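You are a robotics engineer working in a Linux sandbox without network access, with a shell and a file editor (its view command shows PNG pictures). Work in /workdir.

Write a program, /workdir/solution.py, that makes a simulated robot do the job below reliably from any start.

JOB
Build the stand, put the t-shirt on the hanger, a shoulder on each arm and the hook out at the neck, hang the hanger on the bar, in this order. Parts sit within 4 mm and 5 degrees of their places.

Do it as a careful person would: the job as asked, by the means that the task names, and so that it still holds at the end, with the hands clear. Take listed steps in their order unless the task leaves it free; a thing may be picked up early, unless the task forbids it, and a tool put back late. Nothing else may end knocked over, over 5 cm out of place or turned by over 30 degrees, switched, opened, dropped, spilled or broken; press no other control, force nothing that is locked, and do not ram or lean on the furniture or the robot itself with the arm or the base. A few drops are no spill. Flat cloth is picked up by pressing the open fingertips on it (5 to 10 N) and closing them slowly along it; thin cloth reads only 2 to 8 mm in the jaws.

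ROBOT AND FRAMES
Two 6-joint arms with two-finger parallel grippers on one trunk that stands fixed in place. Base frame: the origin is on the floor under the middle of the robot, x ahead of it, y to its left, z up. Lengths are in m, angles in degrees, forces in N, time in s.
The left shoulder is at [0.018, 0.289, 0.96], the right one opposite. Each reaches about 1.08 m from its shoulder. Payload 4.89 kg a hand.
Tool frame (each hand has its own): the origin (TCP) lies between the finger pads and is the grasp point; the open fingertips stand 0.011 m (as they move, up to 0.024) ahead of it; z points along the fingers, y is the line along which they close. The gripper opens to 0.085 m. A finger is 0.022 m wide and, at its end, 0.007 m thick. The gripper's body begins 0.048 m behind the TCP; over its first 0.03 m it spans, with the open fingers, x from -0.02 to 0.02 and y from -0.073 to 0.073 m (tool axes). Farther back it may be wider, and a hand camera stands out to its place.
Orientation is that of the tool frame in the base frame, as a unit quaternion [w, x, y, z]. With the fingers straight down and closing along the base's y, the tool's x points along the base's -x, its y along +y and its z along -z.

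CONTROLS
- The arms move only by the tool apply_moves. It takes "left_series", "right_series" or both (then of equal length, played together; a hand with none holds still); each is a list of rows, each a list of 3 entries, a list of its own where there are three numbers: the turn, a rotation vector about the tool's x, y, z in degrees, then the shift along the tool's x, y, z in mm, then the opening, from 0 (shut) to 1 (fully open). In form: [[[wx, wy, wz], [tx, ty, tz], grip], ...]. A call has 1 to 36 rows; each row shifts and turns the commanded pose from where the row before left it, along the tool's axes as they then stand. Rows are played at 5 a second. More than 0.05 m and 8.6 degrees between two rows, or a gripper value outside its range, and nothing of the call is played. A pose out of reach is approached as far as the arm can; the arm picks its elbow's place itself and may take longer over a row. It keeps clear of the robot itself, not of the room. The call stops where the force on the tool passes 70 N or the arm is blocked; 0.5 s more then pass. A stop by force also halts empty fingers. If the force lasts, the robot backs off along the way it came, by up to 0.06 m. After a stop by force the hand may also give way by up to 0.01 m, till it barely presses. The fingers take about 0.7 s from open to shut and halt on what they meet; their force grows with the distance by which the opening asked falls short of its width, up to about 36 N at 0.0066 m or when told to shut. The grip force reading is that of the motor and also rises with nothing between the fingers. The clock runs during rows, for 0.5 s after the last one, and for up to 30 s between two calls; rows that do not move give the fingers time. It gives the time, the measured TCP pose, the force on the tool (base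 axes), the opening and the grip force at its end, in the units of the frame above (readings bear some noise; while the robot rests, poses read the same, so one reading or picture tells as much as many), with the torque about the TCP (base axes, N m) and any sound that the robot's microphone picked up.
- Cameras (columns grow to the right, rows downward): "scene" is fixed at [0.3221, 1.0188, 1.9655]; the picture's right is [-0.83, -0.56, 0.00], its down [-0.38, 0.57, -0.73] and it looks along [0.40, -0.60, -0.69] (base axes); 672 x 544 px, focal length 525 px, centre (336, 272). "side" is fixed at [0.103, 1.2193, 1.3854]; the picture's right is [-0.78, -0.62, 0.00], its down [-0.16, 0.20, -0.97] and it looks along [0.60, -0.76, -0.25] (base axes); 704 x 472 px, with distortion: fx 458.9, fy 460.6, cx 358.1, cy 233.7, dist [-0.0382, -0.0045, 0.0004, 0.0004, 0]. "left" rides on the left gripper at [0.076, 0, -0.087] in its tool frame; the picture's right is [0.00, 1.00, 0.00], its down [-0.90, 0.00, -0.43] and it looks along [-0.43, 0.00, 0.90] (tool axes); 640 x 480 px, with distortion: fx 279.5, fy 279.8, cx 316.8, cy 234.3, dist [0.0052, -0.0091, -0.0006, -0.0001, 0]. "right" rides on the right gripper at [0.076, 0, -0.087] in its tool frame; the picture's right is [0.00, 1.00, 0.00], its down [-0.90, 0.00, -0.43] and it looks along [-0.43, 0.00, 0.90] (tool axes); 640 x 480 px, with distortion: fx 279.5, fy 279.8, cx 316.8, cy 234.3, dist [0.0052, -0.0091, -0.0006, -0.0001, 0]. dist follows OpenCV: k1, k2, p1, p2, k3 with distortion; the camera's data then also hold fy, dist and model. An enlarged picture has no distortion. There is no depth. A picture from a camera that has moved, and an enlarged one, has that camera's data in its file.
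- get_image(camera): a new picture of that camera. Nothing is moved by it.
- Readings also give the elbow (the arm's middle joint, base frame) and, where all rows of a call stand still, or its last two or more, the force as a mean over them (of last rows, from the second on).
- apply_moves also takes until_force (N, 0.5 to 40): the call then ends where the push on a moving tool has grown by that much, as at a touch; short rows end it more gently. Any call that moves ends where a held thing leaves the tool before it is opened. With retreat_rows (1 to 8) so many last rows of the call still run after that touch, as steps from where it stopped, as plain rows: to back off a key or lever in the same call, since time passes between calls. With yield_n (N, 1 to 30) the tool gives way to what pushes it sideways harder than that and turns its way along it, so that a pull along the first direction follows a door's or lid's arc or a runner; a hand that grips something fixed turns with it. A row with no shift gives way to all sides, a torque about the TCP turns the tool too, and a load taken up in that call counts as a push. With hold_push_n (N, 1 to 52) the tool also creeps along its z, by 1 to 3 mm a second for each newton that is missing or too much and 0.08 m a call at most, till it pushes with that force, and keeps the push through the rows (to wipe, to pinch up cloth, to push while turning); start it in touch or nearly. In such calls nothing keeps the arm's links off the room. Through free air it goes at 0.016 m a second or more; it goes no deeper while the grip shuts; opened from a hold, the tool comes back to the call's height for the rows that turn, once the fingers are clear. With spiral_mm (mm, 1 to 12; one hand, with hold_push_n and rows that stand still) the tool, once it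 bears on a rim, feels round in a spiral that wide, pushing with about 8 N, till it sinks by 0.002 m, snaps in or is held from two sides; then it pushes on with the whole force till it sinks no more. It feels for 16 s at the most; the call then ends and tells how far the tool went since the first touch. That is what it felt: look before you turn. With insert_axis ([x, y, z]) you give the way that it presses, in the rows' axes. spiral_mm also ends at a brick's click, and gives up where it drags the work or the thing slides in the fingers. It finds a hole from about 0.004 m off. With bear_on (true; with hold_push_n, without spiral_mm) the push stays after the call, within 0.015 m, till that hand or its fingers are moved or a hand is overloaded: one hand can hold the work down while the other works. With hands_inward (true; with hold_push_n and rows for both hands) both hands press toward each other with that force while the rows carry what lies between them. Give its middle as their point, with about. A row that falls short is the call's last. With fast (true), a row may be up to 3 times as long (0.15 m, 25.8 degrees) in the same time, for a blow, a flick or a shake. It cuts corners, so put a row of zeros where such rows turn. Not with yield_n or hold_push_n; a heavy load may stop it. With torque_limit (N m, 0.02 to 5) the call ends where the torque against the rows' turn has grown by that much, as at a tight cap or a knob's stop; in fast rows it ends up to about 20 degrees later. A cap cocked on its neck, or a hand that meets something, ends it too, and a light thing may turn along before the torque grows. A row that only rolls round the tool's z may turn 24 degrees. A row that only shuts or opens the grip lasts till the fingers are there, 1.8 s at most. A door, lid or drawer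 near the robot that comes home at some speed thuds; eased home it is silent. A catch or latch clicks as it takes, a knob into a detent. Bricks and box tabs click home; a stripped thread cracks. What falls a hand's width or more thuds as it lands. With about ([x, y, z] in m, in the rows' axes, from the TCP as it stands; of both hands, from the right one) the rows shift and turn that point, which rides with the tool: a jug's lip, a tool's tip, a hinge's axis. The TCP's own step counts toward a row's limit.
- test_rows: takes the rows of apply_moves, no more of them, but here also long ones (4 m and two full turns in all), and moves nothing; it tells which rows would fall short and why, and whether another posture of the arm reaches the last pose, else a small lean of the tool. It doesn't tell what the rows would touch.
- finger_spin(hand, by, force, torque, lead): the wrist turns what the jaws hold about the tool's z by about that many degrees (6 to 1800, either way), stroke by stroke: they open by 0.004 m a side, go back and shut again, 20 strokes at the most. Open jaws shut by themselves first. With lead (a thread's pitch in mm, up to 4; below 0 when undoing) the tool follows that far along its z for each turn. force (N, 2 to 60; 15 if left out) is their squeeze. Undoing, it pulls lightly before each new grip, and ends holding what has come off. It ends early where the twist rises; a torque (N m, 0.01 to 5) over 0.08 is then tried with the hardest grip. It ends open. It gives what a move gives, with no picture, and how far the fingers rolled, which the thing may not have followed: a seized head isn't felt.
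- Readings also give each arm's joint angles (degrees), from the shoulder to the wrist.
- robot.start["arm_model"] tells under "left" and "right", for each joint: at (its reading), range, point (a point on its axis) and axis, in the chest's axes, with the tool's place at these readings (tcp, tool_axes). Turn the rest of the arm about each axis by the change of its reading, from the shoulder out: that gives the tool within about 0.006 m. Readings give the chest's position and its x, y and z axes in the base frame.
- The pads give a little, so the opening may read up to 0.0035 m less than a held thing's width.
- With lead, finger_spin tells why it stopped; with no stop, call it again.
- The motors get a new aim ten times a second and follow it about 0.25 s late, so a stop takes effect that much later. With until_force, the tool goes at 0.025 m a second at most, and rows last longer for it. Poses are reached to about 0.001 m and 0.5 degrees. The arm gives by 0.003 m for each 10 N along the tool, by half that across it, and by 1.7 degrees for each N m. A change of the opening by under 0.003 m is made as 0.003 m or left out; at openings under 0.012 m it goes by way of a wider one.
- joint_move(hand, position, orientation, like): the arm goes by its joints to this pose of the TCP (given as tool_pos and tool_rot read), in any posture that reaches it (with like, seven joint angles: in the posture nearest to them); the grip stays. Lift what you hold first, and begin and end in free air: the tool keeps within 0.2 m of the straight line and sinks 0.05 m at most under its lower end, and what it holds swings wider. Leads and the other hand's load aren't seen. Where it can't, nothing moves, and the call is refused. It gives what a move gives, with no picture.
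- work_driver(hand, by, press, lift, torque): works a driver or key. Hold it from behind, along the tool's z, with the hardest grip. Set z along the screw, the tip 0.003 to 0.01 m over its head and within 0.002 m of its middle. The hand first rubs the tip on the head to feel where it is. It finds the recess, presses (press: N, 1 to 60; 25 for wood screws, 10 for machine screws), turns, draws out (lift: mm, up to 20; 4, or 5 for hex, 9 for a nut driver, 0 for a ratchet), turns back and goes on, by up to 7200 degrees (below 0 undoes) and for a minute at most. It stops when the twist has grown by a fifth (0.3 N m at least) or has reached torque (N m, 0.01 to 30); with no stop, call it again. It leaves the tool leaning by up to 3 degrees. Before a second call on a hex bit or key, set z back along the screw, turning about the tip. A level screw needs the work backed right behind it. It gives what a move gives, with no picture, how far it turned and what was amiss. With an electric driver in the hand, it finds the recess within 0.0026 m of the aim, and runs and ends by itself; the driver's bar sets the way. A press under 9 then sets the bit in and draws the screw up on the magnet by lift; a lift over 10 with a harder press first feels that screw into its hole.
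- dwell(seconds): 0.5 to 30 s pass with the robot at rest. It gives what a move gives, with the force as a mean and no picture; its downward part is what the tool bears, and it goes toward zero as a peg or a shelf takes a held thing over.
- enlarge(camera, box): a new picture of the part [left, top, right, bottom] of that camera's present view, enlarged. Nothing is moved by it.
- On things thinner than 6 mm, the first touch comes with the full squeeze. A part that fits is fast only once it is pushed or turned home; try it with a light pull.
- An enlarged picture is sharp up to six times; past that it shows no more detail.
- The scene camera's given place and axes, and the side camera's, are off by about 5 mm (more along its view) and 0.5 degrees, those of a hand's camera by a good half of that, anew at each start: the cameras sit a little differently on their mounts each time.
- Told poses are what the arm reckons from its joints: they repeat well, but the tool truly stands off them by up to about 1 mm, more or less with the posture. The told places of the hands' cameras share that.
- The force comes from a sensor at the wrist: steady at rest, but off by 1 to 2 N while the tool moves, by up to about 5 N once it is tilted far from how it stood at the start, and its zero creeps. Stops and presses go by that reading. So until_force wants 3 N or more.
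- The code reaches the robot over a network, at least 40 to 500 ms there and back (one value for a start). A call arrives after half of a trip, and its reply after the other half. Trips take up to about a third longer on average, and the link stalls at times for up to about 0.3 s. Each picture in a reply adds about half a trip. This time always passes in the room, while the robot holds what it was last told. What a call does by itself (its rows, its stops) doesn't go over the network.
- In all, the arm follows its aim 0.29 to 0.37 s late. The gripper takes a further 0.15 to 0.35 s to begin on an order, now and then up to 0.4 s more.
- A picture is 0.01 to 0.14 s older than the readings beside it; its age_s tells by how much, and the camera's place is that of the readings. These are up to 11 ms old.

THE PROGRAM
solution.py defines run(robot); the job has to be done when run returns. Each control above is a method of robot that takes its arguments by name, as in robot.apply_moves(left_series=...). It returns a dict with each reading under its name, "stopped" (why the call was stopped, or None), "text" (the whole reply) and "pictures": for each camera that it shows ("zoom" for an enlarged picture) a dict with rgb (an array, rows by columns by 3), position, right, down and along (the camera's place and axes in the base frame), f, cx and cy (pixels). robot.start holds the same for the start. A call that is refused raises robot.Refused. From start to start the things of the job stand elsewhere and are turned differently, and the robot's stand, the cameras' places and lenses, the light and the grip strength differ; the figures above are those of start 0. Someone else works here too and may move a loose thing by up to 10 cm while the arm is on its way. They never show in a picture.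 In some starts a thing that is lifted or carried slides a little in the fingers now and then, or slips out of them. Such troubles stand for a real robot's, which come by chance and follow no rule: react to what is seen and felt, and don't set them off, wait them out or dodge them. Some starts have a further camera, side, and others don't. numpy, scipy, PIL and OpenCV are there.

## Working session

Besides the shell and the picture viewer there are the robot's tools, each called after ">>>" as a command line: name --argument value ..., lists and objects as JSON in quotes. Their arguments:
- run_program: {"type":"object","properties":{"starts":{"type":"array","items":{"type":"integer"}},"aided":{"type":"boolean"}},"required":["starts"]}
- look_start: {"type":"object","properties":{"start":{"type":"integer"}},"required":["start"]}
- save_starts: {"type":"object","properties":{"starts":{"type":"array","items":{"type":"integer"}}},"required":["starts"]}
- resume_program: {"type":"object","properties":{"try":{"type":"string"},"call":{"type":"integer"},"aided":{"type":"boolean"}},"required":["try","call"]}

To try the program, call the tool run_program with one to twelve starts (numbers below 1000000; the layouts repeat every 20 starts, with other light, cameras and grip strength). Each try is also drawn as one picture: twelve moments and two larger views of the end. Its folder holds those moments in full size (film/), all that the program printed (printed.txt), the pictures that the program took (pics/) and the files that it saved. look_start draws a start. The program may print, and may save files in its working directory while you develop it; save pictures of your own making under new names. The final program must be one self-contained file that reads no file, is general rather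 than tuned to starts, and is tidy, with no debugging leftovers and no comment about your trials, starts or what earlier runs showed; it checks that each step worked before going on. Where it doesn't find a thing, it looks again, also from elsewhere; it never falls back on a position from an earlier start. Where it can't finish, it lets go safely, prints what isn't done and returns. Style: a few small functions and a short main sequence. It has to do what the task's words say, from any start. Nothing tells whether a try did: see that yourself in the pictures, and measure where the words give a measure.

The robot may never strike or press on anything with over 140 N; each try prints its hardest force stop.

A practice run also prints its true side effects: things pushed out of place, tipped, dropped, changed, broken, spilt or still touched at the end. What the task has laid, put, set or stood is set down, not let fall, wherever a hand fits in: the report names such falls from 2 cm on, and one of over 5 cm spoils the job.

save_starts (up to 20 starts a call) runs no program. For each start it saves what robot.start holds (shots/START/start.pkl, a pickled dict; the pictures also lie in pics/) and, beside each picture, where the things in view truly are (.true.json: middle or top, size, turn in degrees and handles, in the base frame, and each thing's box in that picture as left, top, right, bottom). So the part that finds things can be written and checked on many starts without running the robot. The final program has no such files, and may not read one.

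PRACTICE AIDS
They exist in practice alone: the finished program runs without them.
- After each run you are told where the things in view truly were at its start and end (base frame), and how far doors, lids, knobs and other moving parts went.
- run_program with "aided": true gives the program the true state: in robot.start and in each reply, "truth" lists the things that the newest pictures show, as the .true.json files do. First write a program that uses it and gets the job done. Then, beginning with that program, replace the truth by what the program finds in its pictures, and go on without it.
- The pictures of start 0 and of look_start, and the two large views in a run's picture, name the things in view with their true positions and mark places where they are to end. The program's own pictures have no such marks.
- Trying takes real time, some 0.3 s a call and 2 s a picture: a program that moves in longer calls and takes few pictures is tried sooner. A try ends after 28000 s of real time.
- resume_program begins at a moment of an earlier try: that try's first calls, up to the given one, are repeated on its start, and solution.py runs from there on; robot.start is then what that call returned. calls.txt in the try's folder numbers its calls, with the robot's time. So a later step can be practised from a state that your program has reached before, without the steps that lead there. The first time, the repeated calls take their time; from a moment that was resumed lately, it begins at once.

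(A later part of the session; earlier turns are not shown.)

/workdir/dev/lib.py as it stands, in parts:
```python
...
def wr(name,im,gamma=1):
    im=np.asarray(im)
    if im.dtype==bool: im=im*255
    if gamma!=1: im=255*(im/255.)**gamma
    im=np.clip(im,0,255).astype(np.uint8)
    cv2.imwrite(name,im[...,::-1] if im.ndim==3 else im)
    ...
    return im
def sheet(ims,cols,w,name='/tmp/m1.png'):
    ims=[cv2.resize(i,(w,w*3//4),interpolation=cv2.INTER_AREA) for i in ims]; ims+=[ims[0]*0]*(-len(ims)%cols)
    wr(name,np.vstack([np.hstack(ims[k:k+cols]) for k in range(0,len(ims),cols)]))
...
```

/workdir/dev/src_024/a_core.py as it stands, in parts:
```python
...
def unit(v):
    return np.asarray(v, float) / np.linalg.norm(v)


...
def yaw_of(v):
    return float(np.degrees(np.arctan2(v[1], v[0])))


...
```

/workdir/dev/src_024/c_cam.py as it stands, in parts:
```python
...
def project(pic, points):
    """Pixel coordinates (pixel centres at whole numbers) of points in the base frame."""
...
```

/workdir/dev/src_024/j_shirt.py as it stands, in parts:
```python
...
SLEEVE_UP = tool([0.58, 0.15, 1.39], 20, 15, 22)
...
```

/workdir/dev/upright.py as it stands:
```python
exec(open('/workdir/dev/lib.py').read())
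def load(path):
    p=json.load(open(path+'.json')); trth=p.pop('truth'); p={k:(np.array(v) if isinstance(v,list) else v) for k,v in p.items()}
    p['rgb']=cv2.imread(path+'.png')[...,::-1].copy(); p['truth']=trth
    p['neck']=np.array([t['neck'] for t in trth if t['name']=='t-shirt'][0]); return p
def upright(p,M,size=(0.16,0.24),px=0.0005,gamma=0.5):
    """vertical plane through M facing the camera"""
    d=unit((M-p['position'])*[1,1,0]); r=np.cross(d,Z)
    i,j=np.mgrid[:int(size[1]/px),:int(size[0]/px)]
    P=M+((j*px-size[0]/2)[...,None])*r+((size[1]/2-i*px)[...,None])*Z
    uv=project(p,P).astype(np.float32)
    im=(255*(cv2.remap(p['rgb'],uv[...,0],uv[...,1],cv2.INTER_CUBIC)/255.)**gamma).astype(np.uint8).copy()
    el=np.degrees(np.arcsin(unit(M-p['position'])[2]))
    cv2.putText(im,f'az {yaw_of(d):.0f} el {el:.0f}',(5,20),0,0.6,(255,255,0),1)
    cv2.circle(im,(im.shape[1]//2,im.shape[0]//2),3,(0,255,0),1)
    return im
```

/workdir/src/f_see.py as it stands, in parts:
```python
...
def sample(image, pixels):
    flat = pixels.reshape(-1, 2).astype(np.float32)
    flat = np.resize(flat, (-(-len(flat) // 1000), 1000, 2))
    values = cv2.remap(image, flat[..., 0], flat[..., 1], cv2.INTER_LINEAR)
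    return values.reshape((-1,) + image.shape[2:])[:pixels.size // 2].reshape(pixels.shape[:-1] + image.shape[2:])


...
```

```bash
cd /workdir && cat > /tmp/lip.py <<'E'
exec(open('/workdir/dev/upright.py').read())
import glob
LIP = np.array([(-21, -26), (-8, -18), (0, 0), (11, 23)])
def lip_in(pic, near):
    down, right = np.mgrid[-80:80, -120:120][..., None] / 1000
    grid = near + right * unit(np.cross(near - pic['position'], Z)) - down * Z
    pixels = project(pic, grid)
    r, g, b = np.moveaxis(cv2.GaussianBlur(sample(pic['rgb'].astype(np.float32), pixels), (0, 0), 1), -1, 0)
    cloth = (r > 1.3 * g) & (b > 0.88 * g - 3) & (sample(pic['clear'], pixels) > 0.99)
    dark = cloth * np.log(np.maximum(np.median(np.r_[r[cloth], 1]) / (r + 1), 1)).astype(np.float32)
    best = np.zeros(r.shape)
    for width in (0.7, 0.9, 1.1):
        contrasts = []
        for a, b in zip(LIP * [width, 1], LIP[1:] * [width, 1]):
            out = unit([b[1] - a[1], a[0] - b[0]])
            inside, outside = (cv2.line(np.zeros((81, 81), np.float32), *np.round(np.array([a, b]) + 40 + shift * out).astype(int).tolist(), 1, thick)
                               for shift, thick in ((-6, 8), (4, 4)))
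            contrasts.append(cv2.filter2D(dark, -1, inside / inside.sum() - outside / outside.sum(), borderType=cv2.BORDER_REPLICATE))
        best = np.maximum(best, np.cbrt(np.prod(np.maximum(contrasts, 0), 0)))
    return best.max(), grid.reshape(-1, 3)[best.argmax()]
ims=[]
for f in sorted(glob.glob('runs/024_start*/neck*.json'))+sorted(glob.glob('runs/022_start*/a0_right.json')):
    p=load(f[:-5]); p['clear']=np.ones(p['rgb'].shape[:2],np.float32); N=p['neck']
    s,M=lip_in(p,N+0.023*Z); r=unit(np.cross(N-p['position'],Z)); u,v=(M-N)@r*1000,(M-N)[2]*1000
    im=upright(p,N,(0.14,0.2),0.0008); cv2.circle(im,(int(87+u/0.8),int(125-v/0.8)),3,(255,255,0),-1)
    cv2.putText(im,f"{f.split('start')[1].split('/')[0]} e{yaw_of(N-p['position'])-yaw_of(N-SLEEVE_UP[:3,3]):.0f} {s:.2f}",(3,240),0,0.6,(0,255,255),2); ims.append(im)
ims+=[ims[0]*0]*(-len(ims)%10)
wr('/tmp/m1.png',np.vstack([np.hstack(ims[i:i+10]) for i in range(0,len(ims),10)]))
E
python3 /tmp/lip.py
```

```text
(no output)
```

View /tmp/m1.png

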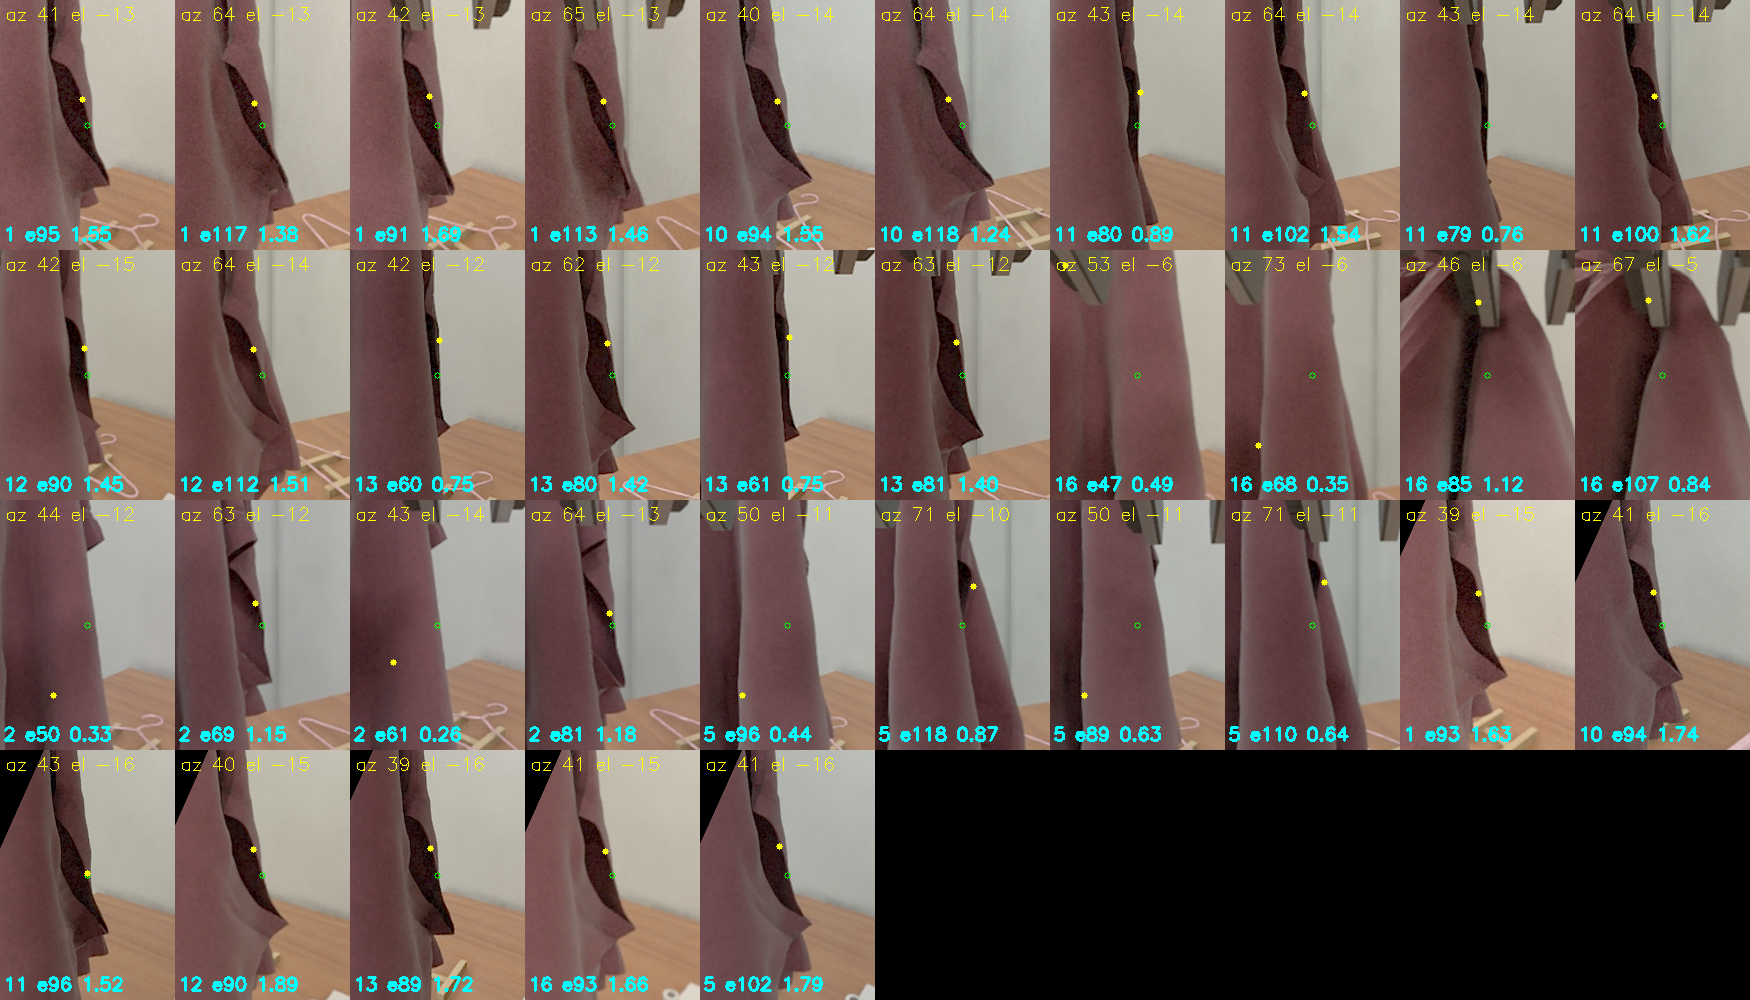

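```bash
cd /workdir && grep -n -A22 "def lift_by_sleeve\|def take_sleeve" runs/022_start1/solution.py | cut -c1-190 | head -60; for s in 1 5 10 11 12 13 16; do grep -E "sleeve|az|up " runs/022_start$s/log.txt | head -3 | cut -c1-140; done; grep -n -B1 -A12 "def take_sleeve" runs/017_start18/solution.py | cut -c1-190; grep -h " az" runs/017_start*/log.txt | cut -c1-100 | head -30
```

```text
306-    return T
307:def take_sleeve(rig):
308-    sh=[t for t in rig.robot.start['truth'] if t['name']=='t-shirt'][0]
309-    p=np.array(sh['corners'][0])
310-    T=tool([p[0],p[1],0.85],-45)
311-    mv(rig,left=[T,shifted(T,-0.106*Z)],grips={'left':0.6})
312-    rig.jaws('left',0,1)
313-    stamp(rig,'closed')
314-    return p
315-def truth(rig,name): return [t for t in rig.now['truth'] if t['name']==name]
316-def hanger_frame(t):
317-    u=heading(t['yaw']); v=heading(t['yaw']+90)
318-    return frame([t['centre'][0],t['centre'][1],0.7425],np.column_stack([u,v,Z]))
319-GR=aim([0.017,0.060,0],[-0.567,-0.824,0],[-0.824,0.567,0])
```

```bash
cd /workdir && ls dev/src_022; grep -n -i "sleeve" runs/022_start1/solution.py | cut -c1-220 | head -20; head -8 runs/022_start1/log.txt | cut -c1-160; head -6 runs/017_start18/log.txt | cut -c1-160
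```

```text
a_core.py
b_kin.py
c_cam.py
d_plan.py
e_parts.py
f_see.py
g_find.py
h_hold.py
i_stand.py
j_shirt.py
1544:        def sleeve(S,r,el): return frame(S+r*(F*np.cos(np.radians(el))+Z*np.sin(np.radians(el))),turn(L,(90-el)*0.2)@TL0[:3,:3])
1546:        mv(rig,right=[hold(S1,APEX+0.07*ARMDIR,(118+psi_end)/2,tau_end),hold(S2,APEX,psi_end,tau_end)],left=[sleeve(S1,0.39,70),sleeve(S2,0.40,psi_end-42)],step=0.02); snap(f'f{attempt}',S2)
1549:        mv(rig,right=hold(S,APEX,psi,0),left=sleeve(S,r,el),step=0.03); snap(f'g{attempt}',S+0.15*F,('right','scene','side'),0.8)
1554:            mv(rig,left=sleeve(S,r,el),step=0.02); tell(rig,f'r {r:.3f}')
1557:        mv(rig,right=[hold(S2,APEX,psi_end,0),hold(E-0.12*F+0.12*Z,NOSE,130,0),view(N,-45)],left=[sleeve(S2,0.38,60),TL0,TL0],rest=6); lat=0.02-lat+0.002
1560:    mv(rig,right=hold(S+0.03*Z,APEX,0,0),left=sleeve(S+0.03*Z,r,el),swing=4); snap('j',M,('right','scene','side'))
1562:    mv(rig,left=[sleeve(S,0.42,5),sleeve(S,0.30,-15)],step=0.03); snap('k',M,('right','scene','side'),0.8)
[05:45:22 t=46.8] cal [-0.494  -1.5899 -2.5512] [0.8497 0.7654]
[05:45:40 t=71.0] cal [1.4372 0.5525 2.6663] [-0.7374  0.4977]
[05:45:42 t=74.8] hanger seen [(0.5197830200195312, array([-0.001 , -0.0012,  0.    ]), 1.0000000000000038)]
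[05:45:46 t=78.2] fit11 n1 0.72 d [0.7 1.8 0. ] 1.5deg
[05:45:46 t=78.2] pick left hanger 1.00 err [0, 1, 1] yaw -97.0 tilt 90 myyaw 82
[05:45:55 t=90.5] gap 0.0044
[05:46:25 t=118.1] fit12 n2 0.42 d [-0.8  1.2  0.8] 7.3deg
[05:46:26 t=118.1] fit13 n2 0.42 d [0.2 0.1 0.1] 0.4deg
t=105.2 a roll 36.95217893122896 gaps 0.0021 0.0852 F [ 0.3 -0.3 -1.5] [-1.8  3.   0.2] T [0.03, 0.0, 0.0] neck [0.653, 0.19, 1.082] [(-81.0, 90)]
t=111.9 grasp gaps 0.0021 0.0015 F [ 0.5 -0.5 -1.4] [-1.4  3.   1.2] T [0.06, 0.02, 0.01] neck [0.674, 0.191, 1.083] [(-81.0, 90)]
t=136.2 e gaps 0.0063 0.0015 F [-0.4  0.5  0.3] [-0.2 -0.2 -0.2] T [-0.05, -0.07, -0.01] neck [0.579, 0.037, 0.815] [(9.0, 90)]
t=139.8 f gaps 0.0063 0.0015 F [-5.3  1.7 -1.6] [ 4.2 -1.6  1. ] T [-0.05, -0.54, -0.31] neck [0.581, 0.036, 0.816] [(24.0, 90)]
t=142.4 g gaps 0.0063 0.0015 F [-4.1  0.4 -3.9] [ 2.8 -0.5  3.5] T [0.23, -0.23, -0.27] neck [0.645, 0.027, 0.807] [(41.0, 89)]
t=144.9 h gaps 0.0063 0.0015 F [ 0.  -1.5  0.3] [-1.   1.2 -0.1] T [0.0, -0.05, -0.12] neck [0.676, 0.008, 0.788] [(54.0, 90)]
```

```bash
cd /workdir && sed -n 1505,1530p runs/022_start1/solution.py | cut -c1-260; for s in 1 5 10 11 12 13 16; do sed -n 9,16p runs/022_start$s/log.txt | grep -v fit| head -2 | cut -c1-150; done; grep -h " a roll" runs/017_start*/log.txt | cut -c1-48
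```

```text
def shirt_test(rig,n):
    lat,deep,tau,psi_end,tau_end,top={1:(.010,.012,20,95,0,42),10:(.014,.012,20,85,0,48),11:(.007,.016,20,95,-15,48),16:(.010,.020,20,85,-15,52),
        5:(.010,.012,12,105,0,48),12:(.014,.018,20,95,0,52),13:(.010,.006,20,80,0,45),18:(.007,.012,12,95,0,55)}.get(n,(.01,.012,20,95,0,45))
    f=85; F,L=heading(f),heading(f+90)
    def hold(point,local,psi,tau):
        R=turn(F,-tau)@turn(Z,f-180)@turn(Y,psi); return frame(point-R@local,R)@np.linalg.inv(rig.held['right'].pose)
    def snap(name,M,cams=('right','scene'),size=0.6):
        for c in cams: keep(rig,f'{name}_{c}',rig.picture(c) if c in HANDS else zoom_on(rig,c,M,size))
        tell(rig,name)
    survey(rig)
    for h in HANDS: calibrate(rig,h); park(rig,h)
    t=truth(rig,'hanger') or [t for t in rig.robot.start['truth'] if t['name']=='hanger']; t=t[0]
    H=frame(np.r_[t['centre'][:2],HANGER_HEIGHT]+0.024*heading(t['yaw']+90),turn(Z,t['yaw']+180)@turn(X,90))
    seen=[p for p in rig.loose if p.kind=='hanger']
    note(rig,f"hanger seen {[(p.score,(p.pose-H)[:3,3],angle_between(p.pose,H)) for p in seen]}")
    if not seen or np.linalg.norm((seen[0].pose-H)[:3,3])>0.015 or angle_between(seen[0].pose,H)>5: rig.loose=[p for p in rig.loose if p.kind!='hanger']+[Part('hanger',H)]
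    fetch_hanger(rig)
    D=STEM_GRIP@rig.held['right'].pose; note(rig,f"in hand {D[:3,3]} {np.degrees(Rotation.from_matrix(D[:3,:3]).as_rotvec())}")
    p=np.array([t for t in rig.robot.start['truth'] if t['name']=='t-shirt'][0]['corners'][0])
    C=np.array([0.58,0.15,1.39]); N=C+0.064*heading(f-135)-0.316*Z
    view=lambda N,d: sighting(N,0.24,f+d,75,110,5)
    travel(rig,'right',view(N,-45))
    T=tool([p[0],p[1],0.85],135); travel(rig,'left',T,0.6)
    mv(rig,left=shifted(T,-0.106*Z)); rig.jaws('left',0,1)
    top_pose=lambda d: tool(C,f-65+d,15,22)
    mv(rig,left=[shifted(T,0.15*Z),tool(C+[0,0.22,0],70,8),top_pose(0)],rest=8)
[05:46:30 t=122.7] in hand [ 0.0021 -0.0011 -0.0018] [-0.4057  7.5932 -0.6277]
[05:50:54 t=140.4] turn 11.525796389925631
[05:46:36 t=130.6] in hand [-0.0013  0.0015  0.    ] [-0.189   5.4395  0.4438]
[05:50:59 t=149.1] turn -14.926245506651753
[05:46:07 t=127.1] in hand [ 0.0016  0.0009 -0.0018] [-0.2949 10.2578 -0.2402]
[05:50:19 t=143.8] turn -36.18497465873841
[05:46:06 t=123.6] in hand [-0.0005  0.0008  0.0029] [-0.0482  6.7567 -1.0653]
[05:50:22 t=140.5] turn -8.012787504183365
[05:46:07 t=128.2] in hand [ 0.0014  0.0032 -0.0018] [-0.4395  7.7062  0.6191]
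[05:50:25 t=146.1] turn -39.695153531233984
[05:46:12 t=108.9] in hand [ 0.0038 -0.0012  0.0007] [-0.4675  9.5191  0.4756]
[05:50:24 t=124.4] turn 2.1250163489017666
[05:46:22 t=128.2] in hand [-0.0008 -0.001  -0.0003] [-0.0375  3.7456  5.3815]
[05:50:43 t=146.1] turn -2.3974377975002312
t=17.8 a roll 19.2157021324374 gaps 0.0021 0.085
t=19.1 a roll -5.544397166673662 gaps 0.002 0.08
t=122.0 a roll 34.69868051729944 gaps 0.002 0.08
t=20.1 a roll 29.131948550254435 gaps 0.0021 0.0
t=126.3 a roll 5.478638165418374 gaps 0.0019 0.0
t=108.0 a roll 27.510447078000823 gaps 0.0016 0.
t=19.2 a roll 18.13010235415598 gaps 0.002 0.085
t=18.0 a roll 17.471192290848478 gaps 0.0021 0.0
t=21.1 a roll 7.436229788535002 gaps 0.0019 0.08
t=105.2 a roll 36.95217893122896 gaps 0.0021 0.0
t=18.6 a roll 29.550452389207408 gaps 0.0019 0.0
t=116.8 a roll 3.7459672560835315 gaps 0.002 0.0
```

```bash
cd /workdir && sed -n 75,134p src/d_plan.py; grep -n -A14 "^def pick\|^def let_go\|^def holds\|^def close_on" src/h_hold.py | cut -c1-200; cat dev/fake.py | cut -c1-220; cat exp/dev.py | cut -c1-200; grep -n "hanger" src/e_parts.py | cut -c1-260
```

```text
                break
            worst = min(worst, (self.clearances(q).min(1) / [0.003, 0.005, 0.008, 0.03]).min())
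        return worst


def route(room, start, goal):
    """Joint angles along a free way between two postures."""
    need = np.minimum(np.array([[0.11], [0.035], [0.05], [0.04]]), np.minimum(room.clearances(start), room.clearances(goal)))
    need -= np.clip(need / 4, 0.002, 0.01)

    def between(a, b):
        return np.linspace(a, b, int(np.abs(b - a).max() / 1.5) + 2)[1:]

    def free(a, b):
        way = between(a, b)
        return all((room.clearances(q) > need).all() for q in np.vstack([way[::-6], way]))

    random = np.random.default_rng(0)
    low, high = LIMITS[:, 0] + 5, LIMITS[:, 1] - 5
    low[2], low[4], high[4] = 15, 25, 155
    trees = [[start]], [[goal]]
    for attempt in range(1500):
        mine, theirs = trees[attempt % 2], trees[1 - attempt % 2]
        branch = mine[random.integers(len(mine)) if attempt > 200 else 0]
        if attempt:
            via = branch[-1] + random.uniform(0, 0.7) * (theirs[0][0] - branch[-1])
            via = np.clip(via + random.normal(size=6) * min(4 + attempt / 6, 25), low, high)
            if not free(branch[-1], via):
                continue
            branch = branch + [via]
            mine.append(branch)
        for meeting in sorted(theirs, key=lambda b: np.abs(b[-1] - branch[-1]).sum())[:2]:
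            if free(branch[-1], meeting[-1]):
                corners = (branch + meeting[::-1])[::-1 if attempt % 2 else 1]
                return np.vstack([between(a, b) for a, b in zip(corners, corners[1:])])
    raise Failed(f'the {room.hand} arm has no free way')


def travel(rig, hand, goal, opening=None, rest=0):
    """Brings a hand to a pose by a way that keeps clear of everything known."""
    end = joints_for(hand, goal)
    room = Room(rig, hand, gap=None if opening is None else max(rig.gap(hand), opening * SPAN))
    if slack(end) < -8 or room.clearances(end)[:3].min() < -0.03:
        raise Failed(f'the {hand} hand cannot reach {goal[:3, 3].round(2)}')
    poses = [links(hand, q)[0] for q in route(room, joints_for(hand, rig.pose(hand)), end)]
    path = [rig.pose(hand)]
    for T, following in zip(poses, poses[1:]):
        if steps_between(path[-1], following, 0.049, 8.5) > 1:
            path.append(T)
    stop = rig.go(hand, path[1:] + [goal], step=0.049, swing=8.5, rest=rest, grips=None if opening is None else {hand: opening})
    if stop or np.linalg.norm(rig.pose(hand)[:3, 3] - goal[:3, 3]) > 0.01:
        raise Failed(f'the {hand} hand did not get there: {stop}')


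def park(rig, hand):
    home = tool([0.5, 0.5 * SIDE[hand], 1.12], 0, 20)
    if rig.held[hand] and rig.held[hand].kind == 'bar':
        home = frame([0.62, 0.45 * SIDE[hand], 1.3], rig.pose(hand)[:3, :3])
    if np.linalg.norm(rig.pose(hand)[:3, 3] - home[:3, 3]) > 0.02:
        travel(rig, hand, home)
60:def holds(rig, hand):
61-    """Whether the part is still in the hand; forgets it if not."""
62-    if rig.held[hand] and rig.gap(hand) < 0.003:
63-        rig.held[hand] = None
64-    return bool(rig.held[hand])
65-
66-
67-def held_pose(rig, hand):
68-    return rig.pose(hand) @ rig.held[hand].pose
69-
70-
71:def let_go(rig, hand, away=None):
72-    rig.jaws(hand, min(1, (rig.gap(hand) + 0.02) / SPAN), 2)
73-    rig.held[hand] = None
74-    if away is not None:
75-        rig.go(hand, shifted(rig.pose(hand), away), step=0.025)
76-
77-
78:def close_on(rig, hand, kind, T):
79-    """Shuts the jaws on a part that stands at T."""
80-    if not 0.003 < rig.jaws(hand, 0, 1) < WIDTH[kind] + 0.004:
81-        let_go(rig, hand, -0.07 * rig.pose(hand)[:3, 2])
82-        raise Failed(f'the {hand} hand missed the {kind}')
83-    if kind in ROUND:
84-        T = T @ frame(0 * Z, turn(Z, yaw_of(rig.pose(hand)[:3, 2] @ T[:3, :3])))
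85-    rig.held[hand] = Part(kind, np.linalg.inv(rig.pose(hand)) @ T)
86-
87-
88:def pickups(rig, part, hand):
89-    """(ease, part pose, grip) of the ways in which a hand can take a part where it lies."""
90-    room = Room(rig, hand, gap=opening_for(part.kind) * SPAN, beside=NOTHING, without=[part, 'shirt'])
91-    for G, P in product(side_grips(part.kind, hand) + top_grips(part.kind), likenesses(part, hand)):
92-        T = P @ G
93-        if T[2, 2] < -0.6 and abs(T[2, 1]) < 0.1:
94-            T = above_table(T)
95-            if (ease := room.ease(T, shifted(T, 0.08 * Z))) > 0:
96-                yield ease, P, np.linalg.inv(P) @ T
97-
98-
99:def pick(rig, hand, part, P, G):
100-    T = P @ G
101-    above = shifted(T, 0.08 * (Z - T[2, 1] * T[:3, 1]))
102-    travel(rig, hand, above, opening_for(part.kind))
103-    if rig.go(hand, T, step=0.005, options=dict(until_force=6)) and rig.pose(hand)[2, 3] > T[2, 3] + 0.004:
104-        rig.go(hand, above)
105-        raise Failed(f'something is in the way to the {part.kind}')
106-    close_on(rig, hand, part.kind, P)
107-    rig.loose.remove(part)
108-    if rig.go(hand, shifted(T, 0.09 * Z), step=0.02) or not holds(rig, hand):
109-        raise Failed(f'the {part.kind} slipped')
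110-
111-
112-def meetings(rig, giver, kind, G, wanted):
113-    """(ease, giver's pose, taker's pose) of the ways to pass a part held by grip G to one of the wanted grips."""
"""kinematic dry run of solution.py: python3 dev/fake.py START"""
import sys,pickle,json,glob,numpy as np,os,time
src=open('/workdir/solution.py').read(); G={}; exec(compile(src,'solution.py','exec'),G)
from scipy.spatial.transform import Rotation
os.makedirs('/tmp/fk',exist_ok=True); os.chdir('/tmp/fk')
if os.path.exists('log.txt'): os.remove('log.txt')
G['keep']=lambda *a: None
if os.path.exists('/workdir/dev/patch.py'): exec(open('/workdir/dev/patch.py').read(),G)
class Fake:
    class Refused(Exception): pass
    def __init__(s,n):
        s.n=n
        s.start=pickle.load(open(f'/workdir/shots/{n}/start.pkl','rb'))
        th={}
        for f in glob.glob(f'/workdir/shots/{n}/pics/*.true.json'):
            for x in json.load(open(f))['things']: th[(x['name'],tuple(x['centre']))]=x
        s.start['truth']=list(th.values()); s.now=dict(s.start); s.now['text']=''
        for t in s.start['truth']:
            if t['name']=='t-shirt': t['neck']=[0.627,0.178,1.085]
        s.T={h:G['Rig'](s).pose(h) for h in ('left','right')}; s.calls=0; s.width={'left':0.002,'right':0.002}
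    def apply_moves(s,**a):
        s.calls+=1
        for h in s.T:
            for w,t,g in a.get(h+'_series',[]):
                assert np.linalg.norm(w)<8.6*(3 if a.get('fast') else 1)+1e-6 and np.linalg.norm(t)<50*(3 if a.get('fast') else 1)+1e-6
                s.T[h]=s.T[h]@G['frame'](np.array(t)/1000,Rotation.from_rotvec(np.radians(w)).as_matrix())
                s.now[h+'_finger_gap']=max(s.width[h],g*0.085)
            if a.get(h+'_series') and a.get('insert_axis'): s.T[h]=s.T[h]@G['frame'](np.array(a['insert_axis'])*G.get('SINK',0.013))
            q=G['joints_for'](h,s.T[h])
            if G['slack'](q)<0: sys.stderr.write(f'{s.n} {h} t={s.now["clock"]} bad {q}\n')
            x,y,z,w=Rotation.from_matrix(s.T[h][:3,:3]).as_quat()
            s.now[h+'_tool_rot']=[w,x,y,z]; s.now[h+'_tool_pos']=list(s.T[h][:3,3])
            if q is not None: s.now[h+'_joint angles']=list(np.insert(q,2,0))
        s.now['clock']=round(s.now['clock']+0.7+0.2*max(len(a.get(h+'_series',[])) for h in s.T),1)
        return dict(s.now)
    def dwell(s,seconds): s.now['clock']+=seconds; return dict(s.now)
    def get_image(s,camera): return dict(s.now,pictures=s.start['pictures'])
    def enlarge(s,camera,box): return dict(s.now,pictures={'zoom':s.start['pictures'][camera]})
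np.set_printoptions(precision=3,suppress=True,linewidth=200)
for n in sys.argv[1:]:
    import io,contextlib,traceback
    buf=io.StringIO(); r=Fake(int(n)); t0=time.time()
    try:
        with contextlib.redirect_stdout(buf): G['run'](r)
        print(n,'ok',r.now['clock'],'calls',r.calls,'cpu',round(time.time()-t0),buf.getvalue()[-600:])
    except Exception as e:
        print(n,buf.getvalue()[-600:]); tb=traceback.extract_tb(e.__traceback__); print(" > ".join(f"{f.name}:{f.lineno}" for f in tb[1:]), repr(e)[:200])


import time, json
np.set_printoptions(precision=4, suppress=True, linewidth=200)
def truth(rig,name): return [t for t in rig.now.get('truth',[]) if t['name']==name]
def note(rig,m):
    with open('log.txt','a') as f: f.write(f"[{time.strftime('%H:%M:%S')} t={rig.now['clock']}] {m}\n")
def keep(rig,name,pic):
    cv2.imwrite(name+'.png',np.ascontiguousarray(pic['rgb'][...,::-1]))
    d={k:(np.asarray(v).tolist() if not isinstance(v,str) else v) for k,v in pic.items() if k not in ('rgb','clear')}
    d['tools']=[rig.pose(h).tolist() for h in HANDS]; d['truth']=rig.now.get('truth'); d['gaps']=[rig.gap(h) for h in HANDS]; d['held']=rig.held['left'] and rig.held['left'].pose.tolist()
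    json.dump(d,open(name+'.json','w'))
def layout(rig):
    b=[t for t in rig.robot.start['truth'] if t['name']=='rail base'][0]['centre']
    L=[(.857,.092),(.846,-.191),(.882,-.073),(.856,.036),(.903,.053),(.908,-.017),(.947,-.068),(.906,-.087),(.899,-.039),(.915,-.058),(.913,-.038),(.901,-.022),(.888,.003),(.927,-.067),(.897,.083),(.9
    return int(np.argmin(np.linalg.norm(np.array(L)-b[:2],axis=1)))
EDGE=[.464,.468,.568,.528,.52,.524,.568,.552,.528,.572,.508,.528,.536,.56,.524,.524,.512,.524,.512,.57]
def looking(target, distance, yaw, lean, roll=0, up=0):
    """tool pose whose camera has the target `up` degrees above its axis"""
    T=tool([0,0,0],yaw,lean,roll); a=np.radians(25.5+up)
    T[:3,3]=np.array(target)-T[:3,:3]@(LENS+distance*np.array([-np.sin(a),0,np.cos(a)]))
    return T
14:# The hanger's wire as (x, z) from the middle of its stem; the hook opens toward x.
30:    'hanger': [rod([a[0], 0, a[1]], [b[0], 0, b[1]], 0.0025) for line in HANGER_LINES for a, b in zip(line, line[1:])],
```

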